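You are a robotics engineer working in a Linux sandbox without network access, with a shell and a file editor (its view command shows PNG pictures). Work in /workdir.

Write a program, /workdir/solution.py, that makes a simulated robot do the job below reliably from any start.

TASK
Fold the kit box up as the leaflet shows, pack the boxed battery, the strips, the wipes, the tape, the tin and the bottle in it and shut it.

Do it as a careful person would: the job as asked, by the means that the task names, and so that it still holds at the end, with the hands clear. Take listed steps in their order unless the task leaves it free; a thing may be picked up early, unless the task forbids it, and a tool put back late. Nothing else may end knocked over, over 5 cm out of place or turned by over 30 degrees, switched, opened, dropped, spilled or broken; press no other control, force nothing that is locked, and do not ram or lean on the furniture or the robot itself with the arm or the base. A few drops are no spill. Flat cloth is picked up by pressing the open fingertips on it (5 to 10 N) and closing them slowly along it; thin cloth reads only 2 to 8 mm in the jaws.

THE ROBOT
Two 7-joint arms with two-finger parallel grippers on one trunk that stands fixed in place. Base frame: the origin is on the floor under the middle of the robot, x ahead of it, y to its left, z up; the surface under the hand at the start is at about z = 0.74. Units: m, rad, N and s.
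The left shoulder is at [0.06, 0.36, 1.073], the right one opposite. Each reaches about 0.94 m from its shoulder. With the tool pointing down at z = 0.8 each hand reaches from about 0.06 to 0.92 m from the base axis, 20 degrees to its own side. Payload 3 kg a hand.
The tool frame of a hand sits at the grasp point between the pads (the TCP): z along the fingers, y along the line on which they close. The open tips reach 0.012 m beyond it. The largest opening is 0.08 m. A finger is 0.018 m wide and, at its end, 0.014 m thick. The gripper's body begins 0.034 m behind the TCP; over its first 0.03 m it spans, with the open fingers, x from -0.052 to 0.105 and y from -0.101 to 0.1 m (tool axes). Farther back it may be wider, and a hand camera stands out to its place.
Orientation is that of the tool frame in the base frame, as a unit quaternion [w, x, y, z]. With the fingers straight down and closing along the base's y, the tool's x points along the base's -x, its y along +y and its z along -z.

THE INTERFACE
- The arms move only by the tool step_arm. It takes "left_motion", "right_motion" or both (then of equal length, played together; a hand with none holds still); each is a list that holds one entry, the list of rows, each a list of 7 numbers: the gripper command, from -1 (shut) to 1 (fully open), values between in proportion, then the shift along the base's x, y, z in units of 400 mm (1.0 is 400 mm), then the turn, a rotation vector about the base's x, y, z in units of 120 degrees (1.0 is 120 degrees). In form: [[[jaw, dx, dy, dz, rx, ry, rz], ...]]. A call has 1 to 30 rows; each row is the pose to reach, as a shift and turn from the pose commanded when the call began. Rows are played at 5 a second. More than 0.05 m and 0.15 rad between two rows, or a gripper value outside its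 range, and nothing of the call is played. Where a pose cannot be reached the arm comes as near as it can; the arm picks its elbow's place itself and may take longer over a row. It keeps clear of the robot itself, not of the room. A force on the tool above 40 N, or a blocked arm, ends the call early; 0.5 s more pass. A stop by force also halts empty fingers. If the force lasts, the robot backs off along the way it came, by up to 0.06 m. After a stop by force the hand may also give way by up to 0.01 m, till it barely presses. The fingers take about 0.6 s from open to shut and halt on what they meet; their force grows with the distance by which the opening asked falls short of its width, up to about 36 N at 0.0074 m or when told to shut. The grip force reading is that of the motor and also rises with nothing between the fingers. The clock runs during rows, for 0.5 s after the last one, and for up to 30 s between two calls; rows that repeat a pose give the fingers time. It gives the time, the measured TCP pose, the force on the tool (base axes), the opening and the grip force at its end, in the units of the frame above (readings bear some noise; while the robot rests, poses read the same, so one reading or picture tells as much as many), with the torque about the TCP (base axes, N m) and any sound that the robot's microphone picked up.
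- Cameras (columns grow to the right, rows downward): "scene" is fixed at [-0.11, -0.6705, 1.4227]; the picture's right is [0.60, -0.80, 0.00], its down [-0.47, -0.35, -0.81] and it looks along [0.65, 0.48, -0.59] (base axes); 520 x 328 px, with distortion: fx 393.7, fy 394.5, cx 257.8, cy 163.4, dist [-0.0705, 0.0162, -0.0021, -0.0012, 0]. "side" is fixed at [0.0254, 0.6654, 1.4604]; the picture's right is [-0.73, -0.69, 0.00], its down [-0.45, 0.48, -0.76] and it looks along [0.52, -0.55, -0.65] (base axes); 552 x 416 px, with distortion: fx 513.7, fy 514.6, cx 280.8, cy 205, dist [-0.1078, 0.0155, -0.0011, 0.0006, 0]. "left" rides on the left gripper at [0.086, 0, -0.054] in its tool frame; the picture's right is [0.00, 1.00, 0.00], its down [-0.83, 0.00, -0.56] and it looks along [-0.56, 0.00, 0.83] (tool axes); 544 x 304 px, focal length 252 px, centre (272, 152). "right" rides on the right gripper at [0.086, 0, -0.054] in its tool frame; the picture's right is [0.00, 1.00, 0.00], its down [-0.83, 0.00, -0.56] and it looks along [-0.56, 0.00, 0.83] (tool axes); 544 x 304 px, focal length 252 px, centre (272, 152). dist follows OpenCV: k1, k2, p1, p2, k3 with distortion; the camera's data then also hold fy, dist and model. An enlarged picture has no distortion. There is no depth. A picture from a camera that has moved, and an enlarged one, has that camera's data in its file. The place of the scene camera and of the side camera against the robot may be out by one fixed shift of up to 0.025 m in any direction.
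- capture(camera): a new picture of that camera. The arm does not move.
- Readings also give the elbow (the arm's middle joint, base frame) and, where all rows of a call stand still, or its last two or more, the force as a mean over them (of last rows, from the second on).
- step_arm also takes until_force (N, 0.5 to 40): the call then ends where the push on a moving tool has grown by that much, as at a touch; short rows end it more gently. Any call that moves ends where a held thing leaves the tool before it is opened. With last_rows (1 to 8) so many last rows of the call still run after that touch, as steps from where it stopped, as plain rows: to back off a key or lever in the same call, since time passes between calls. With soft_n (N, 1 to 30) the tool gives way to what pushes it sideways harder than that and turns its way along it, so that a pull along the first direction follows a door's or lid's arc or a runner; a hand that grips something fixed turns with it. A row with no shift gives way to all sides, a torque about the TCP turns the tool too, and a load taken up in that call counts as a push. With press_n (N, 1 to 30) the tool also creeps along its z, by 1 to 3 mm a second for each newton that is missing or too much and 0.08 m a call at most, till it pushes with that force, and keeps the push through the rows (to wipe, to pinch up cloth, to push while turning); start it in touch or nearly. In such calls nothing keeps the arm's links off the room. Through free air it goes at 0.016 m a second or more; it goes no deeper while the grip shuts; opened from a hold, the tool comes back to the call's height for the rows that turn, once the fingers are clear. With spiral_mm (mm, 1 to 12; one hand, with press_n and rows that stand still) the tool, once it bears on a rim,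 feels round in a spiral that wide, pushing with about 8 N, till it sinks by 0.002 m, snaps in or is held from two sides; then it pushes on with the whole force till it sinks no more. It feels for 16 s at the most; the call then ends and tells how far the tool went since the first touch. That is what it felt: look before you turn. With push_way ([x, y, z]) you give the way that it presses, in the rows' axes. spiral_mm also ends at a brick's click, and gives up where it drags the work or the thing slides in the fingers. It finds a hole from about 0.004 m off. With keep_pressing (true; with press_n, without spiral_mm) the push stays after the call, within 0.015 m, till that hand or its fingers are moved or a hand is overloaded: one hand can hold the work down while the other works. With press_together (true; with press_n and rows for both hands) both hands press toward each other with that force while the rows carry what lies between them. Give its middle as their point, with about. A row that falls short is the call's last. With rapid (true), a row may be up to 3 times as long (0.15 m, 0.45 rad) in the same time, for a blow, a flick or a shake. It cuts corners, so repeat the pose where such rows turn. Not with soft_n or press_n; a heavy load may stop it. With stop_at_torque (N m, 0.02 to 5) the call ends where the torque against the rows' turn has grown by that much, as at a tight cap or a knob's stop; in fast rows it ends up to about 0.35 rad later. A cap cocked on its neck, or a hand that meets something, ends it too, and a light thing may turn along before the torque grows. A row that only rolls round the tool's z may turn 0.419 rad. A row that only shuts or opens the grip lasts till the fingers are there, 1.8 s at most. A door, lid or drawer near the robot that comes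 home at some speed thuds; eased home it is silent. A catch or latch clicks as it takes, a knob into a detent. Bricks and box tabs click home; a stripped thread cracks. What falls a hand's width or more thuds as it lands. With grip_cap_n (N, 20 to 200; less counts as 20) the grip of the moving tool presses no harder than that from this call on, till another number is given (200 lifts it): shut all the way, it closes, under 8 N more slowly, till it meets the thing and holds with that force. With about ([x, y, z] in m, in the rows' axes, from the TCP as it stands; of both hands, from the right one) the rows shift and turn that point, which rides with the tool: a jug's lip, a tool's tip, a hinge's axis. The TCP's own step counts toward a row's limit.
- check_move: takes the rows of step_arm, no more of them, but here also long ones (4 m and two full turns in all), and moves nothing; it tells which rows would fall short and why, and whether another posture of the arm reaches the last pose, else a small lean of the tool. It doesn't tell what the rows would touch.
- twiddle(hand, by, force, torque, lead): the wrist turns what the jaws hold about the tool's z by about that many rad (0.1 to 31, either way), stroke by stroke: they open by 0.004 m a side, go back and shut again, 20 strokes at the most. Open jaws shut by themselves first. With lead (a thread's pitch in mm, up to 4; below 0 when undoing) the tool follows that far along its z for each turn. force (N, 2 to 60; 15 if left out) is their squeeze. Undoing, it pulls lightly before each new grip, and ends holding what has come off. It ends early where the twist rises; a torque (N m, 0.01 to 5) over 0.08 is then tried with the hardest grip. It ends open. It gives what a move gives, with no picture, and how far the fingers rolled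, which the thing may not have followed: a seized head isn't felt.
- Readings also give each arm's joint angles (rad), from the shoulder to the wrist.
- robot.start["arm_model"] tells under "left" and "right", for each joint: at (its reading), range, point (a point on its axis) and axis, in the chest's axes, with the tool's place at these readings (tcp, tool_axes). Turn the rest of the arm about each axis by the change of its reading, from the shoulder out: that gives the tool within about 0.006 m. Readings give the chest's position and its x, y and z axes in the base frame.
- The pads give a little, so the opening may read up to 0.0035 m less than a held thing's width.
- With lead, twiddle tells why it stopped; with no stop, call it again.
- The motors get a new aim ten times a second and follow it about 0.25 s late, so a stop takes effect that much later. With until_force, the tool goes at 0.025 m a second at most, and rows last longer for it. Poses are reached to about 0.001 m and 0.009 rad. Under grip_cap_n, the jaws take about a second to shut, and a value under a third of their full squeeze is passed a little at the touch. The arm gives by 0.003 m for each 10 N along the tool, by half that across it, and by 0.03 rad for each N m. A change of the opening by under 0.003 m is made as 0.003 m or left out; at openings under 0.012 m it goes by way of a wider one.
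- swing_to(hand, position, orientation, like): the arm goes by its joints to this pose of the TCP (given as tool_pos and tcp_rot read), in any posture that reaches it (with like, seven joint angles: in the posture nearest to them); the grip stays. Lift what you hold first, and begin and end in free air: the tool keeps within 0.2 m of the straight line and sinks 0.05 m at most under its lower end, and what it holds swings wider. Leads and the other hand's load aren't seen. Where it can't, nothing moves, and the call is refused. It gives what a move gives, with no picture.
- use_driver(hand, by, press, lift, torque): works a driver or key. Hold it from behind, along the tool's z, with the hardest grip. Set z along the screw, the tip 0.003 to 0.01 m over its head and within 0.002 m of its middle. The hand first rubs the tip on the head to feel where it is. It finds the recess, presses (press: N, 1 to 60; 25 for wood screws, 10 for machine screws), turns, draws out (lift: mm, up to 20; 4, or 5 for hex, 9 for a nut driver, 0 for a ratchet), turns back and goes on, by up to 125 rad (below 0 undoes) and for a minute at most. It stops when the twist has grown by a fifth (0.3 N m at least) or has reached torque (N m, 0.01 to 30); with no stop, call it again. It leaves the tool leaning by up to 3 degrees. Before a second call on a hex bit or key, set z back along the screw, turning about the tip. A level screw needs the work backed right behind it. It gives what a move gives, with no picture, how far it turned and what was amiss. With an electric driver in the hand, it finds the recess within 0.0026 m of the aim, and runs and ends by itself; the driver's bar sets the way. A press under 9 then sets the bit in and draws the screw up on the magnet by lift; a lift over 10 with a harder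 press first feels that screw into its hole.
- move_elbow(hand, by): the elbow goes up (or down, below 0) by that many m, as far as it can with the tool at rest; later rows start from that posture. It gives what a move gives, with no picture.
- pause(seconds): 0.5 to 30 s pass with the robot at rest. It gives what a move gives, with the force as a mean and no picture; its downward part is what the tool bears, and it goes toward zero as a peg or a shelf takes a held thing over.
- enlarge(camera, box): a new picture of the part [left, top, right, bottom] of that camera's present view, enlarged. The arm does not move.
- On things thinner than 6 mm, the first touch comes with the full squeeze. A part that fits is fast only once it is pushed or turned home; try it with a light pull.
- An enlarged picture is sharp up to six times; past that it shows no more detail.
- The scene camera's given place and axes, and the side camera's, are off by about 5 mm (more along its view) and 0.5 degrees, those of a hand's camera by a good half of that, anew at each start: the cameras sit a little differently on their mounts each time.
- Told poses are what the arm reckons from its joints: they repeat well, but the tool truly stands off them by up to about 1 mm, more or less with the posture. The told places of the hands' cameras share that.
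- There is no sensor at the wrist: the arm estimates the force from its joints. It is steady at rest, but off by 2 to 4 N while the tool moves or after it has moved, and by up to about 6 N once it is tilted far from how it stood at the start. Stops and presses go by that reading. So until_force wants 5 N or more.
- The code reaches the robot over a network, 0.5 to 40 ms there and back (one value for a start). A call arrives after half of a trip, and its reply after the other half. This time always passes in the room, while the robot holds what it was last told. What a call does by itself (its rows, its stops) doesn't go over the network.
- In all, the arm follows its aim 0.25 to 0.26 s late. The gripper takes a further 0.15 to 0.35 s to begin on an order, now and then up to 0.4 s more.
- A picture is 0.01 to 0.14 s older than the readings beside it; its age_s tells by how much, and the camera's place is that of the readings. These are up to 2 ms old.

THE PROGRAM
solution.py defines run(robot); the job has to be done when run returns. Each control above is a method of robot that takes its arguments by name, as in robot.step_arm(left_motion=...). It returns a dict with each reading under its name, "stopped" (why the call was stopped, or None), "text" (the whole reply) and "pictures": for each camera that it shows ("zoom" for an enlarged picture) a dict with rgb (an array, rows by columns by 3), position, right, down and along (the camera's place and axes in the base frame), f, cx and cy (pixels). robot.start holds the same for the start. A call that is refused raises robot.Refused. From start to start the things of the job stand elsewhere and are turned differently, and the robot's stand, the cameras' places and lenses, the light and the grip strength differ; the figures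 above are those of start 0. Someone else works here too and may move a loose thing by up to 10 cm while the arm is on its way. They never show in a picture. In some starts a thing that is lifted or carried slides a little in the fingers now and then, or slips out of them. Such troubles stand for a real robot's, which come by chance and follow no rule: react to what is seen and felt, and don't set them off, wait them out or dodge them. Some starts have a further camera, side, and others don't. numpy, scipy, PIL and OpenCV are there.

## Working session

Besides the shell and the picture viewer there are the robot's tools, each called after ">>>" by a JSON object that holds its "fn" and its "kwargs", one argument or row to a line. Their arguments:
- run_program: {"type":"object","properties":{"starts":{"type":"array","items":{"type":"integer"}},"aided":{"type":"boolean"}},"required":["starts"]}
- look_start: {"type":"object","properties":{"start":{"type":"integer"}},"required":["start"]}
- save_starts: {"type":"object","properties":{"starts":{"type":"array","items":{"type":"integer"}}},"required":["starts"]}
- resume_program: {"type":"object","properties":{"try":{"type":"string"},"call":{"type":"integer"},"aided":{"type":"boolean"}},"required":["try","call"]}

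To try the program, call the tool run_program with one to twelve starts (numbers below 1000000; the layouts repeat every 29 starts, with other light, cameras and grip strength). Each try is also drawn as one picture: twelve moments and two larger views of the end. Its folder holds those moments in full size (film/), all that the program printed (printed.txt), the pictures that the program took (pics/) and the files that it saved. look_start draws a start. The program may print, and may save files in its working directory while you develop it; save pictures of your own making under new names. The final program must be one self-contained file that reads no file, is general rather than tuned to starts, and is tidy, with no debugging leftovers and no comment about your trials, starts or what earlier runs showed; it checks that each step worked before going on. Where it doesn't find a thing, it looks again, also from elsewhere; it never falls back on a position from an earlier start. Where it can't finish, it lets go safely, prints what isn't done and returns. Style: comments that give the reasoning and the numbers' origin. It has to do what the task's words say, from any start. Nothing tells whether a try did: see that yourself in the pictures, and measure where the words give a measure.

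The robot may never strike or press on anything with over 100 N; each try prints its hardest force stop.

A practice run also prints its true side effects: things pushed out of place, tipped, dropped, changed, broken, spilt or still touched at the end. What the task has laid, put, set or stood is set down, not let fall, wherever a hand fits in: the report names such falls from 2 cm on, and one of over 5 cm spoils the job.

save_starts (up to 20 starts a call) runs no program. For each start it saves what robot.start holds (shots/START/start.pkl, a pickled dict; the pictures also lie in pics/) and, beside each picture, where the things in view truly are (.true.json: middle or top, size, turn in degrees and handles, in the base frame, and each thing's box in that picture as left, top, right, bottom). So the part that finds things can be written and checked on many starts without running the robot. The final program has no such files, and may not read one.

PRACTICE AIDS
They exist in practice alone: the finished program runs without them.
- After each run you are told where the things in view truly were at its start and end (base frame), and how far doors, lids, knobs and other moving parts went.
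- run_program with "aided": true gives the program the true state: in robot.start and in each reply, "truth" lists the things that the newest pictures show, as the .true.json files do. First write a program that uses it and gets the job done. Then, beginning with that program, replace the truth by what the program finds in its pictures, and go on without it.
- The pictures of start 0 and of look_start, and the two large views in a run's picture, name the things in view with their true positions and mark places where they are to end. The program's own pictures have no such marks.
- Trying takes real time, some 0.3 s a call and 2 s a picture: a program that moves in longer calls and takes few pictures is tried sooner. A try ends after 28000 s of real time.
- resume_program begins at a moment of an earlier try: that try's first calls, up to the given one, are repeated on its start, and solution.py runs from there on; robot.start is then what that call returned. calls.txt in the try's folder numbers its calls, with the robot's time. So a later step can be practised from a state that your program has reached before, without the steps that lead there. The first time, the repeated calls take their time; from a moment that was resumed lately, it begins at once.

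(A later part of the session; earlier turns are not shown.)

```bash
cd /workdir && cat dev/job.py
```

```text
# ---------------------------------------------------------------- the job

# Fingertips, attitude and opening of each hand for the first looks. The cameras face three ways, which shows their
# errors on the mounts, and the fingers hide other parts of the table when open than when shut.
SURVEY = (((380, 260, 1140), (180, 12, 0), (380, -300, 1140), (180, 12, 0), 80),
          ((380, 260, 1140), (180, 12, 0), (380, -300, 1140), (180, 12, 0), 0),
          ((520, 170, 1080), (90, 0, 0), (520, -230, 1080), (270, 0, 0), 0),
          ((720, 300, 1090), (20, 15, 200), (720, -350, 1090), (340, 15, 160), 80))
SECOND_LOOK = (((620, 380, 1090), (180, 10, 0), (620, -430, 1090), (180, 10, 0), 80),
               ((480, 420, 1060), (90, 20, 270), (480, -480, 1060), (270, 20, 90), 80),
               ((780, 330, 1090), (90, 10, 270), (780, -380, 1090), (270, 10, 90), 80))
# Where each item goes (u, v, heading of its length): one layer, with 6 mm around it and the fingers as it is set
# down in this order, and clear of where the wings and the flap come in.
SLOTS = {'battery': (-40, -26, 0), 'strips': (-5, 40, 90), 'wipes': (50, 5, 0),
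         'tape': (53, -47, 90), 'tin': (54, 54, 90), 'bottle': (-60, 40, 90)}
# The fingertips take an item 7 mm above its foot, which puts the pads on the middle of its sides.
GRIP_HEIGHT = 7.0
Grasp = collections.namedtuple('Grasp', 'cost hand R width opening plain')


class Job:
    """F is the hand at the box's front wall, B the one at its lid. Places are in the box's axes unless said otherwise."""

    def __init__(self, robot):
        self.robot, self.arms = robot, Arms(robot)
        self.mounts = {hand: np.zeros(6) for hand in HANDS}
        self.folds, self.items, self.held, self.done = {}, {}, {}, []

    # ------------------------------------------------------------ looking

    def view(self, hand):
        picture = self.robot.capture(camera=hand)['pictures'][hand]
        keep(self, picture, hand)  # DEV
        return View(picture, hand, self.mounts[hand], robot_parts(self.arms.last))

    def look_round(self, stations):
        views = []
        for left, left_attitude, right, right_attitude, opening in stations:
            ways = {}
            for hand, p, angles in (('left', left, left_attitude), ('right', right, right_attitude)):
                q, Q = self.arms.aim[hand]
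                ways[hand] = [(np.r_[q[:2], max(q[2], 1060)], Q), (np.array(p, float), attitude(*angles), opening)]
            self.arms.go(ways)
            views += [self.view(hand) for hand in HANDS]
        return views

    def survey(self):
        """Finds the blank, and by its known outline the cameras' errors; then the table's edge, the leaflet and the items."""
        views = self.look_round(SURVEY)
        fit = fit_box(views[:4], search_box(views[:4], Frame(500, 0, 0), {}, range(0, 360, 6)), {}, {})
        mounts = {hand: np.zeros(6) for hand in HANDS}
        fit = fit_box(views, fit.place, {}, {}, mounts, (8, 4, 3, 3))
        log('survey', fit.share, mounts)  # DEV
        if fit.share < 0.85:
            raise Upset('the blank is not seen at one place in all the pictures')
        mirror = abs(wrap(fit.place.yaw)) < 90
        self.mounts, self.box = mounts, Frame(*fit.place.origin[:2], fit.place.yaw, mirror)
        self.F, self.B = HANDS[::-1] if mirror else HANDS
        self.edge, self.leaflet = find_table_edge(views, self.box), find_leaflet(views, self.box)
        if self.leaflet is None:
            raise Upset('the leaflet is not seen')
        self.find_items(views, ITEMS)
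        if len(self.items) < len(ITEMS):
            views += self.look_round(SECOND_LOOK)
            self.find_items(views, ITEMS)
        self.clutter = find_clutter(views, self.box, self.leaflet, self.edge, self.items)
        # Between the outermost things that lie on it, there is surely table.
        ys = [spot.middle[1] for spot in self.items.values()] + list(self.box.point([(0, -190, 0), (0, 300, 0)])[:, 1])
        self.span = min(ys) - 10, max(ys) + 10
        log('edge', np.round(self.edge, 2), 'leaflet', self.leaflet.middle.round(), 'clutter', len(self.clutter) // 3, {n: s.middle[:2].round().tolist() for n, s in self.items.items()})  # DEV
        self.arms.go({hand: [(np.array([480.0, y, 1060]), attitude(180))] for hand, y in zip(HANDS, (250, -250))})

    def find_items(self, views, names, radius=np.inf):
        """Notes where the pictures show these items on the table; answers with those that they don't show."""
        missing = []
        for name in names:
            def possible(p):
                near = name not in self.items or np.linalg.norm(p - self.items[name].middle) < radius
                return near and p[0] > self.edge[0] + self.edge[1] * p[1] - 10 and self.leaflet.gap(p) > 10
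            spot = agree(views, name, TABLE, possible)
            if spot:
                self.items[name] = spot
            else:
                missing.append(name)
        return missing

    def loose(self):
        return {name: spot for name, spot in self.items.items() if name not in self.done}

    def stand_back(self, apart=0):
        """Both hands go up to where their cameras, between them, see all of the box."""
        ways = {}
        for hand, v in ((self.F, -110 - apart), (self.B, 230 + apart)):
            p, R = self.tip(hand)
            ways[hand] = [self.box.pose([p[0], p[1], max(p[2], self.top() + 40)], R), self.box.pose([100, v, 260], attitude(0, 12, 180)) + (0,)]
        self.arms.go(ways)

    def inspect(self, *guesses):
        """Measures the box's place and folds. Each guess names folds that may have changed, and what they may be now."""
        self.stand_back()
        views, unsure = [self.view(hand) for hand in HANDS], {name for guess in guesses for name in guess}
        slack = {name: 30 if name in unsure else 2 for name in {*unsure, *self.folds} if name not in ('top', 'inner') or name in unsure}
        for far in (False, True):
            fits, place = [], self.box
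            for guess in guesses or ({},):
                folds = {**self.folds, **guess}
                for span in (40, 10) if far else ():
                    place = search_box(views, place, folds, place.yaw + np.linspace(-span, span, 17))
                fits.append(fit_box(views, place, folds, slack))
            fit = max(fits, key=lambda f: f.share)
            seen(self, 'inspect', fit, views)  # DEV
            if fit.share > 0.8 and fit.unsure < 1.5:
                self.box, self.folds = fit.place, fit.folds
                self.find_items(views, self.loose(), 130)
                return
        raise Upset('the box is not seen as it should be')

    def check(self, *hands):
        """A look from where the hands are now, to be sure that the box still lies there, and to the millimetre."""
        views = [self.view(hand) for hand in hands or HANDS]
        fit = fit_box(views, self.box, self.folds, {name: 1 for name in self.folds}, reaches=(12, 6, 4, 3), off=3)
        seen(self, 'check', fit, views)  # DEV
        if fit.share < 0.55:
            raise Upset('the box has moved')
        self.box = fit.place
        return views

    # ------------------------------------------------------------ simple moves

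    def tip(self, hand, part=TIP):
        return self.box.unpose(self.arms.aim[hand], part)

    def top(self):
        """The height of the box's highest point, with the walls' 53 mm as the least."""
        return max(53, box_points(self.box, self.folds)[:, 2].max() - TABLE)

    def lift(self, hand, height=90):
        p, R = self.tip(hand)
        self.arms.move(hand, self.box.pose([p[0], p[1], max(p[2], height)], R), free=True)

    def hover(self, goals, height=90):
        """Brings each hand over its goal (place, attitude, opening), by way of the given height."""
        ways = {}
        for hand, (p, R, opening) in goals.items():
            q, Q = self.tip(hand)
            ways[hand] = [self.box.pose([q[0], q[1], max(q[2], height)], Q), self.box.pose([p[0], p[1], height], R) + (opening,)]
        self.arms.go(ways)

    def descend(self, hand, p, R, part=TIP):
        """At 90 mm/s, so that meeting something unforeseen ends in a moderate force."""
        self.arms.move(hand, self.box.pose(p, R, part), step=18, free=True)

    def touch(self, hand, p, R, part=TIP, deeper=3.0):
        """Feels down for the card at p and answers with its height. The force reading may jump as a move begins."""
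        for _ in range(3):
            through = self.arms.move(hand, self.box.pose(p - UP * deeper, R, part), step=1.5, until_force=7, may_stop=True)
            height = self.box.unpose(self.arms.pose(hand), part)[0][2]
            if through or height < p[2] + 1.5:
                break
        if abs(height - p[2]) > 3:
            raise Upset('the card is not felt where it should be')
        self.arms.aim[hand] = self.box.pose([p[0], p[1], height], R, part)
        return height

    def bear(self, hand, force):
        self.arms.press(hand, [self.arms.aim[hand]] * 3, force, [0, 0, -1], keep_pressing=True, may_stop=True)
        self.hold_force = force

    def hold(self, hand, u, v, R, force=25):
        """Pins the card to the table with the shut fingers, and goes on pressing."""
        self.hover({hand: ((u, v), R, 0)})
        p = np.array([u, v, CARD + (block((-9, 9), (-13, 13), (0,)) @ R[2]).max()])
        self.descend(hand, p + UP * 5, R)
        self.touch(hand, p, R)
        self.bear(hand, force)

    def hold_for(self, holder, u, v, R, force, hand, p, Q, opening=0):
        """One hand pins the box while the other waits over its work at p; both look before and after."""
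        self.hover({holder: ((u, v), R, 0), hand: (p, Q, opening)})
        self.check()
        self.hold(holder, u, v, R, force)
        self.check(hand)

    # ------------------------------------------------------------ folding

    def meet_edge(self, hand, holder, edge, out, R, push):
        """Sets the side of the shut fingers against a flat panel's edge, hard enough to lift it by friction."""
        arms, at, o = self.arms, self.box.pose, heading(out)
        part = TIP + np.array([9, 13, 0]) * np.round(R.T @ -o)
        # The arm's height is unsure by 1 mm and the card is 3 mm thick, so its top is felt first, where table bears it.
        inward = next((d for d in range(9, 70, 5) if self.on_table(edge - o * (d - 9)) > 4), 70)
        gauge = edge - o * inward
        self.hover({hand: (gauge - R @ (part - TIP), R, 0)})
        self.descend(hand, gauge + UP * 7, R, part)
        top = self.touch(hand, gauge + UP * CARD, R, part)
        arms.move(hand, at(gauge + UP * (top + 3), R, part), at(edge + o * 5 + UP * (top + 3), R, part), step=8)
        arms.move(hand, *[at(edge + o * 5 + UP * (top - d), R, part) for d in (0, 1, 1.6, 2.2)], may_stop=True)
        show(self, f'down {top:.1f}', hand)  # DEV
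        if arms.force(holder)[2] < 0.5 * self.hold_force:
            self.bear(holder, self.hold_force)
        arms.move(hand, at(edge - o * 0.5 + UP * (top - 2.2), R, part), step=2, may_stop=True)
        arms.press(hand, [arms.aim[hand]] * 7, push, self.box.way(-o))
        show(self, 'preload', hand, holder)  # DEV
        return part

    def on_table(self, p):
        x, y, _ = self.box.point(p)
        return x - self.edge[0] - self.edge[1] * y

    def fold_panel(self, name, hand, holder, crease, length, camera, angle, push, lift_at=(0, 0, 0), lean=15):
        """Lifts a flat panel by its edge and pushes it over to `angle`; held there for 6 s, it stays at 0.6 of that."""
        arms, at, out = self.arms, self.box.pose, PANELS[name][2]
        crease, o, R, way = np.r_[crease, 0.0], heading(out), attitude(camera), self.box.way(-heading(out))
        part, now = TIP + np.array([9, 13, 0]) * np.round(R.T @ -o), self.folds.get(name, 0)

        def rise(p, a, start):
            return at(p + UP * length * (sin(a) - sin(start)) - o * length * (cos(start) - cos(a)), R, part)

        if now < 9:
            # Friction carries the edge to 32 degrees. That leaves it about 12 mm up, enough for the finger's side.
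            self.meet_edge(hand, holder, crease + lift_at + o * length, out, R, push)
            p = self.tip(hand, part)[0]
            arms.press(hand, [rise(p, a, 0) for a in [*np.arange(1, 10, 1.25), *range(10, 33, 2)] + [32] * 4], push, way)
            show(self, 'lifted', hand)  # DEV
            q = self.box.unpose(arms.pose(hand), part)[0]
            give = (q - crease) @ o - length * cos(32)
            if abs(give) > 10:
                raise Upset(f'the {name} did not come up')
            crease, now = crease + o * give, 14
            outside = crease + o * (length + 6) + UP * (q[2] + 8)
            arms.move(hand, at(q + o * 3 + UP * 8, R, part), at(outside + lift_at, R, part), at(outside, R, part), step=15, free=True)
        else:
            self.hover({hand: (crease + o * (length * cos(min(now, 85)) + 20), R, 0)})
        p = crease + o * (length * cos(min(now, 85)) + 3.5) + UP * max(2.2, length * sin(now) - 12)
        arms.move(hand, at(p + o * 3 * (now > 14), R, part), at(p, R, part), step=15, may_stop=True)
        if now < 56:
            arms.press(hand, [rise(p, a, now) for a in [now] * 5 + [*np.arange(now + 2, 61, 4)]], 8, way)
        show(self, '60', hand)  # DEV
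        # Up to the vertical the edge rests on the finger's side; beyond it the finger's corner bears 12 mm from the edge.
        r = length - 12
        arc = [at(crease + o * (length * cos(a) + 1.5) + UP * (length * sin(a) - 11.5), R, part) for a in (68, 76, 84) if a > now - 4]
        over = [at(crease + o * (r * cos(a) + 1.5 * sin(a)) + UP * (1.5 + r * sin(a) - 1.5 * cos(a)),
                   attitude(camera, lean * min(1, (a - 92) / 40), out), part) for a in np.linspace(92, angle, int((angle - 92) / 8) + 1)]
        arms.move(hand, *arc, *over)
        show(self, 'folded', hand)  # DEV
        arms.pause(6)
        arms.move(hand, *over[-2::-2], at(crease + o * 20 + UP * r, R, part), free=True)
        self.folds[name] = 0.58 * angle

    def expect(self, name, least, most=180):
        self.inspect(*[{name: a} for a in (self.folds.get(name, 0), 45, 15, 0)])
        if not least <= self.folds[name] <= most:
            raise Upset(f'the {name} stands at {self.folds[name]:.0f} degrees')

    def fold_side(self, name):
        """Beyond 140 degrees the ears would be bent back by the flat walls."""
        s = 1 if 'near' in name else -1
        if self.folds.get(name, 0) < 72:
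            self.hold_for(self.B, -10 * s, 55, attitude(0, 12, 90), 25, self.F, (s * 156, -65), attitude(0))
            self.fold_panel(name, self.F, self.B, (s * 106.5, -65), 50, 0, 140, 13)
            self.expect(name, 72)

    def fold_ear(self, name):
        """Pinches an ear and turns it about its crease: a finger's push would bend the side instead."""
        su, sv = 1 if 'near' in name else -1, 1 if 'back' in name else -1
< truncated lines 268-514 >
...' else -1) > 122)
            cost += 60 * (np.linalg.norm((tcp - 210 * R[:, 2])[:2] - SHOULDERS[hand]) > REACH + 5)
            if cost < min((g.cost for g in grasps), default=np.inf):
                blocks = hand_blocks(opening)
                gap = min(gap_to(points, (tcp, R), blocks[:4]) + 3, gap_to(points, (tcp, R), blocks[4:]) - 3,
                          self.leaflet.gap(hand_corners(tcp + R @ TIP, R)).min() - 5)
                grasps.append(Grasp(cost + 100 * (gap < 3) + max(0, 14 - gap) / 4, hand, R, across, opening, lean == 0 and across == width))
        return min(grasps, key=lambda g: g.cost)

    def travel(self, hand, p, R, opening=None):
        """Brings the fingertips to p, as low as is clear on the way: what slips then doesn't fall far."""
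        name, (q, Q) = self.held.get(hand), self.arms.aim[hand]
        q, points = q + Q @ TIP, self.obstacles(name)
        blocks = np.vstack([hand_blocks(self.arms.jaw[hand] if name else 80), [(-55, 55, -36, 36, 22)][:bool(name)] or np.empty((0, 5))])
        for z in np.arange(p[2], TABLE + 320, 15):
            way = [(np.r_[q[:2], max(q[2], z)] - Q @ TIP, Q), (np.r_[p[:2], z] - R @ TIP, R)]
            rows = self.arms.route(hand, way, step=25, twist=12)[len(self.arms.route(hand, way[:1], step=25)):]
            if all(gap_to(points, row, blocks) > 6 and self.leaflet.gap(hand_corners(row[0] + row[1] @ TIP, row[1])).min() > 8 for row in rows[:-1]):
                break
        way[1] += (self.arms.jaw[hand] if opening is None else opening,)
        self.arms.go({hand: way + [(p - R @ TIP, R)]}, carrying=bool(name))

    def park(self, hand):
        """Out of the other hand's way, with the tray in view."""
        p, R = self.tip(hand)
        goal = [100, -290 if hand == self.F else 380, 260]
        if np.linalg.norm(p - goal) > 30:
            self.arms.go({hand: [self.box.pose([p[0], p[1], max(p[2], self.top() + 40)], R), self.box.pose(goal, attitude(0, 12, 180))]})

    def seek(self, name):
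        """Looks for an item that isn't where it was: from above the box, then all over the table."""
        for stations in (None, SURVEY[:2], SURVEY[2:] + SURVEY[:1], SECOND_LOOK + SURVEY[:1]):
            if stations is None:
                self.stand_back()
            views = self.look_round(stations) if stations else [self.view(hand) for hand in HANDS]
            if not self.find_items(views, [name], np.inf if stations else 200):
                return
        raise Upset(f'the {name} is not seen')

    def pick(self, name):
        """Looks at the item from just above it, takes it and answers with the grasp."""
        arms, height = self.arms, ITEMS[name][2]
        if name not in self.items:
            self.seek(name)
        for _ in range(5):
            spot = self.items[name]
            grasp = self.choose_grasp(name, spot)
            log('grasp', name, spot.middle.round(), round(spot.yaw), f'cost {grasp.cost:.1f}', grasp.hand, round(bearing(grasp.R[:, 0])), grasp.opening, grasp.plain)  # DEV
            if grasp.cost > 55:
                raise Upset(f'there is no room to take the {name}')
            hand, R = grasp.hand, grasp.R
            self.park(HANDS[hand == 'left'])
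            self.travel(hand, np.r_[spot.middle[:2], TABLE + 70], R, grasp.opening)
            view = self.view(hand)
            spots = [s for s in find_item(view, name, spot.middle[2] - height / 2, spot.middle, 130) if s.score > 0.62]
            item_seen(self, name, spots, view)  # DEV
            if not spots:
                self.seek(name)
                continue
            self.items[name] = seen_at = min(spots, key=lambda s: np.linalg.norm(s.middle - spot.middle))
            spin = wrap(seen_at.yaw - spot.yaw, 180)
            if np.linalg.norm(seen_at.middle - spot.middle) > 10 or abs(spin) > 10:
                continue
            R = turn(UP, spin) @ R
            tcp = seen_at.middle + UP * (GRIP_HEIGHT - height / 2 + 9 * abs(R[2, 0])) - R @ TIP
            arms.move(hand, (tcp + UP * 45, R), (tcp + UP * 22, R), step=15)
            if not self.lower(hand, tcp, R):
                raise Upset(f'a finger met something beside the {name}')
            arms.move(hand, opening=0, grip_cap_n=20)
            show(self, 'gripped', hand)  # DEV
            if not -6 < arms.opening(hand) - grasp.width < 3:
                raise Upset(f'the {name} is not between the fingers')
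            self.held[hand] = name
            arms.move(hand, (tcp + UP * 20, R), step=10, carrying=True)
            return grasp._replace(R=R)
        raise Upset(f'the {name} is not seen from close by')

    def lower(self, hand, tcp, R, slack=2.0):
        """Feels down to this pose; answers whether it came within `slack` of it before it met something."""
        for _ in range(3):
            before = self.arms.pose(hand)[0][2]
            if self.arms.move(hand, (tcp, R), step=5, until_force=8, may_stop=True, carrying=hand in self.held):
                return True
            if 'left the tool' in self.arms.last['stopped']:
                raise Upset('it slipped from the fingers')
            if before - self.arms.pose(hand)[0][2] < 1 and self.arms.force(hand)[2] > 8:
                break
        return self.arms.pose(hand)[0][2] - tcp[2] < slack

    def set_down(self, name, grasp, middle, R, spare):
        """Sets the held item down with its middle at this place, which its place in the fingers is allowed for."""
        arms, hand, height = self.arms, grasp.hand, ITEMS[name][2]
        below = UP * (height / 2 - GRIP_HEIGHT - 9 * abs(R[2, 0]))
        local = self.box.local(middle)
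        self.travel(hand, np.r_[middle[:2], TABLE + 72], R)
        if not -6 < arms.opening(hand) - grasp.width < 3:
            raise Upset(f'the {name} slipped from the fingers')
        views = self.check() if middle[2] - height / 2 > TABLE + 1 else [self.view(h) for h in HANDS]
        middle = self.box.point(local) if middle[2] - height / 2 > TABLE + 1 else middle
        held = arms.pose(hand)[0] + R @ TIP + below
        spots = [s for s in find_item(views[HANDS.index(hand)], name, held[2] - height / 2, held, 25) if s.score > 0.5]
        along = heading(bearing(R[:, 0]))
        off = along * np.clip((spots[0].middle - held) @ along, -20, 20) if spots else 0
        log('in hand', name, [(round(s.score, 2), ((s.middle - held) @ turn(UP, bearing(along))).round(1).tolist(), round(wrap(s.yaw - bearing(along), 180))) for s in spots])  # DEV
        tcp = middle - off - below - R @ TIP
        arms.move(hand, (np.r_[tcp[:2], arms.aim[hand][0][2]], R), carrying=True)
        if not self.lower(hand, tcp, R, 10):
            raise Upset(f'the {name} met something on its way down')
        show(self, 'set', hand)  # DEV
        arms.move(hand, opening=min(grasp.width + spare, 80))
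        del self.held[hand]
        self.items[name] = Spot(middle, bearing(along) + 90 * (grasp.width != ITEMS[name][1]), 1)
        arms.move(hand, (tcp + UP * 25, R), step=8)
        arms.go({hand: [(tcp + UP * 75, R)]})

    def put_aside(self, name, goal):
        """To the nearest free place where it is out of the box's way and easy to take again."""
        spot, (length, _, height, _) = self.items[name], ITEMS[name]
        places = block(np.arange(self.edge[0] + 60, 760, 15), np.arange(*self.span, 15), (TABLE + height / 2,))
        floor = Floor(goal.mirror, {**self.folds, 'back': 0, 'lid': 0}, [n for n in STEPS if n not in self.done])
        others = np.vstack([self.clutter, *[item_points(n, s) for n, s in self.items.items() if n != name]])
        now, then = np.r_[self.box.origin[:2], goal.yaw + wrap(self.box.yaw - goal.yaw)], np.r_[goal.origin[:2], goal.yaw]
        room = [floor.gap(Frame(*slide_way(now, then, k), goal.mirror).local(places)) - 15 for k in np.linspace(0, 1, 5)]
        room.append(np.linalg.norm(places[:, None, :2] - others[None, :, :2], axis=2).min(1) - 25)
        room = np.min(room, 0) - length / 2
        best = (np.inf,)
        for k in np.argsort(np.linalg.norm(places - spot.middle, axis=1) + 20 * np.maximum(-room, 0))[:40]:
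            for yaw in (0,) if name in ROUND else (0, 90):
                cost = self.choose_grasp(name, Spot(places[k], yaw, 1), {**self.folds, 'back': max(33, self.folds.get('back', 0))}).cost
                best = min(best, (cost + np.linalg.norm(places[k] - spot.middle) / 100 + max(-room[k], 0), k, yaw))
        _, k, yaw = best
        log('aside', name, places[k], yaw, best[0])  # DEV
        grasp = self.pick(name)
        camera = bearing(self.choose_grasp(name, Spot(places[k], yaw, 1)).R[:, 0])
        camera += wrap(90 - camera, 180) * 0 + (90 if camera % 360 < 180 else -90) * (grasp.width != ITEMS[name][1])
        self.set_down(name, grasp, places[k], turn(UP, camera - bearing(grasp.R[:, 0])) @ grasp.R, 14)

    def pack(self, name):
        if name in self.items and not self.choose_grasp(name, self.items[name]).plain:
            self.put_aside(name, self.box)
        grasp = self.pick(name)
        if not grasp.plain:
            raise Upset(f'the {name} has moved to an awkward place')
        u, v, along = SLOTS[name]
        middle = self.box.point([u, v, CARD + ITEMS[name][2] / 2])
        self.set_down(name, grasp, middle, self.box.pose([0, 0, 0], attitude(-along))[1], 5)
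        view = self.view(grasp.hand)
        spots = [s for s in find_item(view, name, TABLE + CARD, middle, 20) if s.score > 0.45]
        item_seen(self, name, spots, view)  # DEV

    # ------------------------------------------------------------ shutting

    def shut(self):
        """B brings the lid over and holds it; F tucks the flap in behind the inner wall and presses the lid home."""
        arms, F, B = self.arms, self.F, self.B
        R, toe, heel, flap = attitude(-90, 45, -90), TIP - [9, 0, 0], TIP + [9, 0, 0], self.folds['flap']

        def pushing(back, lid, r, lean, opening):
            outer = back + lid < 90 or lean < 180 - back - lid
            return self.on_lid(back, lid, r, attitude(0, lean, 90), [0, opening / 2 + 13 * outer, 0]) + (opening,)

        def tucking(lid, flap, off=0):
            def along(a):
                return np.array([0, cos(a), sin(a)])
            p = [0, 89, 51.5] + 168 * along(90 + lid) + 26 * along(90 + lid + flap) + (1.5 + off) * along(lid + flap)
            return self.box.pose(p, attitude(-90, 25, -90), toe)

        way = [(slope - 6, 6, 0, min(35, 60 - slope * 0.6), 0) for slope in (25, 35, 45, 60, 75, 88)]
        way += [(89, lid, 152, 8, 0) for lid in (12, 25, 38, 50)]
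        now = self.folds['back'] + self.folds['lid']
        way = [state for state in way if state[0] + state[1] > min(now - 15, 138)]
        p, Q = self.box.unpose(pushing(*way[0]))
        self.hover({F: ((0, -110), R, 0), B: (p + [0, 30, 0], Q, 0)}, max(220, self.top() + 30))
        self.check()
        at = self.box.pose
        # F is a stop before the front wall, or B's push would slide the box.
        self.descend(F, [0, -100, 45], R, toe)
        arms.move(F, at([0, -91, 45], R, toe), step=3)
        self.descend(B, p + [0, 30, 0], Q)
        arms.move(B, *[pushing(*state) for state in way], step=11)
        show(self, 'over', B, F)  # DEV
        # B opens as it goes down the lid, till its rear finger stands behind the back wall as the stop for F's push.
        arms.move(B, *[pushing(90, *state) for state in ((52, 148, 10, 20), (54, 140, 12, 40), (56, 130, 14, 60), (60, 112, 17, 80),
                                                        (66, 88, 21, 80), (72, 62, 24, 80), (72, 74.5, 23.5, 80))], step=6, twist=3)
        show(self, 'straddle', B, F)  # DEV
        arms.move(F, at([0, -115, 48], R, toe), tucking(72, flap, 30), step=15)
        arms.move(F, tucking(72, flap, 5), step=8)
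        arms.move(F, *[tucking(*state) for state in ((72, flap), (72, max(flap, 85)), (72, 95), (73, 106), (75, 106), (77.5, 104))], step=2)
        show(self, 'tucked', F, B)  # DEV
        arms.move(B, pushing(90, 78, 75, 18, 80), step=3)
        show(self, 'follow', B, F)  # DEV
        p, Q = self.tip(F)
        arms.move(F, at(p + [0, -20, 4], Q), step=5)
        arms.move(F, at(p + [0, -20, 45], Q), at([0, -62, 98], Q, heel), step=15)
        show(self, 'off flap', F, B)  # DEV
        arms.move(F, *[at([0, -66, h], Q, heel) for h in (80, 53)], step=2.5)
        show(self, 'pressed', F, B)  # DEV
        arms.pause(5)
        self.lift(B, 150)
        arms.move(F, at([0, -66, 62], Q, heel), step=3)
        self.folds.update(back=88, lid=92, flap=88)
        self.stand_back()
        arms.pause(5)
        self.inspect(dict(back=88, lid=92, flap=88), dict(back=84, lid=80, flap=80), dict(back=75, lid=57, flap=70), dict(back=60, lid=45, flap=70))
        if self.folds['back'] + self.folds['lid'] < 177:
            raise Upset('the lid has not stayed shut')

    # ------------------------------------------------------------ the whole

    def let_go(self):
        """Sets down what a hand still holds and takes both hands clear."""
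        arms = self.arms
        for hand in HANDS:
            arms.aim[hand] = arms.pose(hand)
            name = self.held.get(hand)
            if name and arms.opening(hand) > 10:
                p, R = self.items[name].middle + UP * (GRIP_HEIGHT - ITEMS[name][2] / 2), arms.pose(hand)[1]
                self.travel(hand, np.r_[p[:2], TABLE + 72], R)
                self.lower(hand, p + UP * 9 * abs(R[2, 0]) - R @ TIP, R)
            if arms.jaw[hand] < arms.opening(hand) - 0.7:
                arms.move(hand, opening=min(arms.opening(hand) + (10 if name else 30), 80), may_stop=True)
            self.held.pop(hand, None)
        for hand in HANDS:
            p, R = arms.pose(hand)
            arms.move(hand, (p + UP * 10, R), (p + UP * 30, R), step=8, free=True, may_stop=True)

    def step(self, name, fresh):
        if not fresh:
            self.inspect(*GUESSES.get(name, ({name: a} for a in (self.folds.get(name, 0), 45, 15, 0)) if name in PANELS else ()))
        if name not in ITEMS or name == 'battery' or not fresh:
            self.make_room()
        if name in ITEMS:
            self.pack(name)
        elif name in ('front', 'flap', 'back', 'lid'):
            {'front': self.fold_front, 'flap': self.fold_flap, 'back': self.fold_back, 'lid': self.shut}[name]()
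        else:
            {'side': self.fold_side, 'ear': self.fold_ear, 'wing': self.fold_wing}[name.split()[-1]](name)


STEPS = ('near side', 'far side', 'near front ear', 'far front ear', 'near back ear', 'far back ear', 'front', 'flap',
         'near wing', 'far wing', 'back', *ITEMS, 'lid')
GUESSES = {'front': (dict(front=89, top=88, inner=91), dict(front=52, top=52, inner=45), dict(front=9, top=6, inner=1)),
           'back': [dict(back=a, lid=b) for a, b in ((30, 3), (45, 3), (15, 0), (0, 0))],
           'lid': (dict(back=88, lid=92, flap=88), dict(back=75, lid=57, flap=70), dict(back=60, lid=30), dict(back=30, lid=3))}
```

```bash
cd /workdir && sed -n 262,520p dev/job.py
```

```text
            self.fold_panel(name, self.F, self.B, (s * 106.5, -65), 50, 0, 140, 13)
            self.expect(name, 72)

    def fold_ear(self, name):
        """Pinches an ear and turns it about its crease: a finger's push would bend the side instead."""
        su, sv = 1 if 'near' in name else -1, 1 if 'back' in name else -1
        arms, (hand, holder) = self.arms, (self.B, self.F)[::sv]
        tilt, start = turn([0, 1, 0], su * 4), self.folds.get(name, 0)

        def grip(a, height=31):
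            spin = tilt @ turn(UP, su * sv * a)
            return [su * 106.5, sv * 85.7, 1.5] + spin @ [0, sv * 38, height], spin @ attitude(-90 * su * sv)

        def sweep(angles):
            arms.move(hand, *[self.box.pose(*grip(a)) for a in angles])

        if arms.force(holder)[2] > 12 and self.tip(holder)[0][2] < 12:
            self.hover({hand: (*grip(start), 40)}, 75)
            self.check(hand)
        else:
            self.hold_for(holder, 0, -170 if sv > 0 else 215, attitude(0, 10, -90 * sv), 25, hand, *grip(start), 40)
        self.descend(hand, *grip(start))
        arms.move(hand, opening=0, grip_cap_n=20)
        show(self, 'pinched', hand)  # DEV
        if not 1.2 < arms.opening(hand) < 6:
            raise Upset(f'the {name} is not between the fingers')
        try:
            sweep(np.arange(start + 7, 154, 7.5).tolist() + [154])
        finally:
            spin = tilt.T @ self.box.unpose(arms.pose(hand))[1] @ attitude(-90 * su * sv).T
            self.folds[name] = max(start, 0.58 * ((su * sv * bearing(spin[:, 0]) + 20) % 360 - 20))
        arms.pause(6)
        pinched = arms.opening(hand) > 1.2
        sweep(np.linspace(154, 90, 9)[1:])
        arms.move(hand, opening=30)
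        arms.move(hand, self.box.pose(*grip(90, 80)), free=True)
        show(self, 'ear released', hand)  # DEV
        if not pinched:
            self.folds[name] = start
            raise Upset(f'the {name} slipped from the fingers')

    def raise_front(self):
        """Front wall, wall top and inner wall lie as one chain. Lifted by its end and held, it stays 20 mm up."""
        arms, hand, R, way = self.arms, self.F, attitude(0), self.box.way([0, 1, 0])
        self.hold_for(self.B, 0, 20, attitude(0, 10, 90), 25, hand, (0, -200), R)
        at = self.box.pose
        part = self.meet_edge(hand, self.B, np.array([0, -194.3, 0]), -90, R, 11)
        p = self.tip(hand, part)[0]
        arms.press(hand, [at(p + [0, h * h / 190, h], R, part) for h in [1, 2, 3, 4, 6, 8, *range(10, 62, 3)] + [61] * 14], 11, way)
        show(self, 'lifted', hand)  # DEV
        p[1] = self.box.unpose(arms.pose(hand), part)[0][1] - 61 * 61 / 190
        arms.move(hand, *[at(p + [0, h * h / 190, h], R, part) for h in (55, 48, 41, 34, 27)], at([0, -200, 24], R, part))
        arms.move(hand, at([0, -206, 24], R, part), step=10, free=True)
        self.folds.update(front=9, top=6, inner=1)

    def roll_front(self):
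        """Pushes the front wall up, then the wall top and the inner wall over the ears and down into the tray."""
        arms, hand, R, part = self.arms, self.F, attitude(0), TIP - [0, 13, 0]

        def pushing(front, top, inner, r, opening, lean):
            """The leading finger's corner on the inner wall, r from its crease, with the three creases at these angles."""
            def along(a):
                return np.array([0, -cos(a), sin(a)])
            slope = front + top + inner
            p = [0, -89, 1.5] + 50 * along(front) + 7 * along(front + top) + r * along(slope) + 1.5 * along(slope - 90)
            return self.box.pose(p, attitude(0, lean, 90), TIP - [0, opening / 2 + 13, 0]) + (opening,)

        self.hold(self.B, 0, 215, attitude(0, 10, 90), 12)
        self.check()
        at, way = self.box.pose, self.box.way([0, 1, 0])
        arms.move(hand, at([0, -200, 13], R, part), at([0, -194, 13], R, part), step=4)
        arms.press(hand, [arms.aim[hand]] * 5, 7, way)
        show(self, 'engaged', hand)  # DEV
        p = self.tip(hand, part)[0]
        arms.press(hand, [at(p + [0, h * h / 130 + h * 0.3, h], R, part) for h in range(3, 53, 3)], 7, way)
        show(self, 'up', hand)  # DEV
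        # The crease with the longest lever gives first: the front wall until the ears stop it, then the wall top.
        # The hand leans in so that the finger keeps its lever when the inner wall comes down on the ears.
        for states in (((48, 12, 11, 38, 0, 0), (66, 10, 9, 38, 0, 0), (83, 8, 7, 38, 0, 0), (91, 11, 9, 37, 25, 0)),
                       ((92, 25, 13, 36, 50, 0), (91, 45, 13, 35, 50, 8), (88, 58, 13, 34, 50, 15), (88, 72, 13, 34, 50, 25)),
                       ((89, 78, 23, 34, 50, 33), (89, 78, 41, 34, 50, 42), (89, 80, 53, 34, 50, 45))):
            arms.move(hand, *[pushing(*state) for state in states], step=4, twist=2.5)
            show(self, f'roll {states[-1]}', hand)  # DEV
        # The hand rights itself and closes, one finger inside the inner wall and one outside the front wall.
        arms.move(hand, *[at([0, inner, w], attitude(0, lean, 90), TIP - [0, (inner - outer) / 2, 0]) + (inner - outer,)
                          for inner, outer, w, lean in ((-64, -114, 37, 28), (-61, -106, 33, 12), (-60, -94, 29, 0),
                                                        (-61, -92, 22, 0), (-63, -91, 17, 0))], step=2.5, twist=2.5)
        show(self, 'rolled', hand)  # DEV

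    def latch_front(self):
        """With both walls pinched, the palm presses the wall top down and rocks; eased, the two tabs click into their slots."""
        arms, at, hand, R, down = self.arms, self.box.pose, self.F, attitude(0), [0, 0, -1]
        self.lift(self.B)
        arms.move(hand, at([0, -81, 17], R) + (20,), step=4)
        clicks = 0
        for rock in (2, 2.5, 3, 3):
            arms.move(hand, at([0, -85.7, 11], R), step=2, free=True, may_stop=True)
            arms.move(hand, *[at([0, -85.7, 11], R)] * 3, opening=8.3, grip_cap_n=200)
            show(self, 'squeezed', hand)  # DEV
            arms.move(hand, at([0, -85.7, -1], R), step=1.5, may_stop=True)
            clicks += arms.heard('click')
            show(self, 'down', hand)  # DEV
            arms.press(hand, [at([0, -85.7, -1], attitude(0, rock * a, 90)) for a in (1, 1, -1, -1) * 3 + (0, 0)], 30, down, may_stop=True)
            clicks += arms.heard('click')
            show(self, 'rocked', hand)  # DEV
            arms.press(hand, [arms.aim[hand]] * 8, 30, down, opening=12, may_stop=True)
            clicks += arms.heard('click')
            show(self, 'eased', hand)  # DEV
            if clicks >= 2:
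                break
        arms.move(hand, at([0, -85.7, 12], R), step=4, may_stop=True)
        arms.move(hand, opening=70)
        self.lift(hand)
        return clicks

    def fold_front(self):
        self.raise_front()
        self.roll_front()
        clicks = self.latch_front()
        self.inspect(dict(front=89, top=88, inner=91), dict(front=52, top=52, inner=45), dict(front=9, top=6, inner=1))
        if clicks < 2 or self.folds['front'] < 83:
            raise Upset('the tabs are not in their slots')
        self.folds.update(top=88, inner=91)

    def fold_flap(self):
        """The flap is left short of square, so that it bears on the inner wall: its friction keeps the lid shut."""
        if self.folds.get('flap', 0) < 70:
            self.hold_for(self.F, 0, 195, attitude(-90, 25, -90), 30, self.B, (0, 350), attitude(90))
            self.fold_panel('flap', self.B, self.F, (0, 307), 41, 90, 132, 22, lean=0)
            self.expect('flap', 70)

    def fold_wing(self, name):
        """The wings are left beyond square, so that they pass inside the side walls."""
        s = 1 if 'near' in name else -1
        if self.folds.get(name, 0) < 89:
            self.hold_for(self.F, -50 * s, 222, attitude(-90, 22, -90), 25, self.B, (s * 144, 250), attitude(0))
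            self.fold_panel(name, self.B, self.F, (s * 102, 274), 41.5, 0, 165, 15, (0, -24, 0))
            self.expect(name, 89)

    def on_lid(self, back, lid, r, R, edge):
        """The finger's point `edge` on the lid's outside, r from its crease; the lid's end rests on its side while it is low."""
        def along(a):
            return np.array([0, cos(a), sin(a)])
        slope, low = back + lid, back + lid < 90
        p = [0, 89, 1.5] + 50 * along(back) + (168 if low else r) * along(slope) + 1.5 * along(slope - 90)
        return self.box.pose(p, R, TIP + edge - UP * 16 * low)

    def fold_back(self):
        """Raises the back wall against the ears. The lid's weight takes it down to about 30 degrees again."""
        arms, F, B, flap = self.arms, self.F, self.B, self.folds['flap']

        def grip(a):
            return ([0, 89, 1.5] + turn([1, 0, 0], a) @ [0, 218 + 20 * cos(flap), 20 * sin(flap)],
                    turn([1, 0, 0], flap - 90 + min(a, 48)) @ attitude(0))

        def lifting(slope, lid=8):
            return self.on_lid(slope - lid, lid, 152, attitude(90, np.clip(60 - slope * 2 / 3, 0, 45), 90), [-9, 0, 0])

        # The empty tray would tip, so F holds it by the front wall.
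        start = self.folds.get('back', 0) + self.folds.get('lid', 0)
        self.hover({F: ((0, -85.7), attitude(0), 40), B: (*grip(start), 40)}, self.top() + 37)
        self.check()
        self.descend(F, [0, -85.7, 30], attitude(0))
        arms.move(F, opening=0, grip_cap_n=20)
        if start < 20:
            self.descend(B, *grip(start))
            arms.move(B, opening=0, grip_cap_n=20)
            show(self, 'pinched', B, F)  # DEV
            if arms.opening(B) < 1.2:
                raise Upset('the flap is not between the fingers')
            arms.move(B, *[self.box.pose(*grip(a)) for a in np.arange(start + 3, 58, 3)])
            arms.pause(3)
            arms.move(B, *[self.box.pose(*grip(a)) for a in range(54, 26, -3)])
            arms.move(B, opening=50)
            p, R = self.tip(B)
            arms.move(B, self.box.pose(p - R[:, 2] * 45, R))
            show(self, 'clear', B)  # DEV
        p, R = self.box.unpose(lifting(25))
        self.hover({B: (p + [0, 35, 0], R, 0)}, 200)
        self.descend(B, p + [0, 35, 0], R)
        arms.move(B, *[lifting(slope) for slope in (25, 35, 45, 60, 75, 88)], lifting(102, 12), step=10)
        show(self, 'up', B)  # DEV
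        arms.pause(2)
        arms.move(B, *[lifting(slope) for slope in (88, 75, 60, 48)], step=20)
        p, R = self.tip(B)
        arms.move(B, self.box.pose(p + [0, 40, 0], R))
        arms.move(F, opening=50)
        self.folds.update(back=30, lid=3)
        self.inspect(*[dict(back=a, lid=b) for a, b in ((30, 3), (45, 3), (15, 0), (0, 0))])
        if self.folds['back'] + self.folds['lid'] < 20:
            raise Upset('the back wall did not come up')

    # ------------------------------------------------------------ making room

    def make_room(self):
        """Slides the box to where the hands reach it and clear the leaflet; items that lie in the way go aside first."""
        to_fold = [name for name in STEPS if name not in self.done]
        for _ in range(6):
            goal, blocked, cost = plan_place(self.box, self.folds, to_fold, self.leaflet, self.edge, self.loose(), 'near side' in self.done)
            if to_fold[0] == 'back':
                raised = {**self.folds, 'back': 33}
                blocked += [name for name, spot in self.loose().items() if self.choose_grasp(name, spot, raised).cost > 50]
            log('plan', goal.origin[:2].round(), round(goal.yaw), blocked, round(cost, 1))  # DEV
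            if blocked:
                self.put_aside(blocked[0], goal)
            elif goal is not self.box:
                self.slide(goal)
            else:
                return
            self.inspect()

    def slide(self, goal):
        """Pressing on the blank doesn't drag it, so it is led by the near side wall."""
        arms, hand, R = self.arms, self.B, turn([0, 1, 0], 6) @ attitude(90)
        p = np.array([106.5 + 22 * sin(6), 50, 22])
        self.hover({hand: (p, R, 50), self.F: ((100, -200), attitude(0), 0)}, self.top() + 37)
        self.check()
        self.descend(hand, p, R)
        arms.move(hand, opening=0, grip_cap_n=30)
        show(self, 'pinched', hand)  # DEV
        if not 1.2 < arms.opening(hand) < 12:
            raise Upset('the side wall is not between the fingers')
        now = np.r_[self.box.origin[:2], goal.yaw + wrap(self.box.yaw - goal.yaw)]
        places = [Frame(*slide_way(now, np.r_[goal.origin[:2], goal.yaw], k), goal.mirror) for k in np.linspace(0, 1, 7)]
        try:
            arms.move(hand, *[place.pose(p + UP, R) for place in places], step=6, twist=2, carrying=True)
        finally:
            self.box = min(places, key=lambda place: np.linalg.norm(place.pose(p, R)[0] - arms.pose(hand)[0]))
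        show(self, 'slid', hand)  # DEV
        arms.move(hand, opening=40)

    # ------------------------------------------------------------ carrying (base frame)

    def obstacles(self, but, folds=None):
        others = [item_points(name, spot) for name, spot in self.items.items() if name != but]
        return np.vstack([box_points(self.box, folds or self.folds), self.clutter, *others])

    def choose_grasp(self, name, spot, folds=None):
        """The plainest grip that the arm reaches and that keeps the hand off the box, the leaflet and the other things."""
        length, width, height, _ = ITEMS[name]
        p = spot.middle + UP * (GRIP_HEIGHT - height / 2)
        hand = min(HANDS, key=lambda h: np.linalg.norm(p[:2] - SHOULDERS[h]))
        points = self.obstacles(name, folds)
        points = points[np.linalg.norm((points - p)[:, :2], axis=1) < 260]
        sides = [(a, width) for a in (range(0, 360, 15) if name in ROUND else (spot.yaw, spot.yaw + 180))]
        sides += [(spot.yaw + a, length) for a in (90, 270) if name in ('wipes', 'strips')]
        grasps = []
        for (camera, across), lean, spare in itertools.product(sides, (0, 15, -15, 28, -28), (22, 10)):
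            R, opening, away = attitude(camera, lean, camera), min(across + spare, 80), abs(camera % 360 - 180)
            tcp = p + UP * 9 * abs(sin(lean)) - R @ TIP
            cost = away / 120 + 3 * (lean != 0) + abs(lean) / 15 + 4 * (across != width) + (spare < 20)
            # The wrist rolls 130 degrees toward the other arm's side and well past the back on its own.
            cost += 60 * (away > 172 or (camera % 360 - 180) * (1 if hand == 'left' else -1) > 122)
            cost += 60 * (np.linalg.norm((tcp - 210 * R[:, 2])[:2] - SHOULDERS[hand]) > REACH + 5)
            if cost < min((g.cost for g in grasps), default=np.inf):
                blocks = hand_blocks(opening)
                gap = min(gap_to(points, (tcp, R), blocks[:4]) + 3, gap_to(points, (tcp, R), blocks[4:]) - 3,
                          self.leaflet.gap(hand_corners(tcp + R @ TIP, R)).min() - 5)
                grasps.append(Grasp(cost + 100 * (gap < 3) + max(0, 14 - gap) / 4, hand, R, across, opening, lean == 0 and across == width))
```

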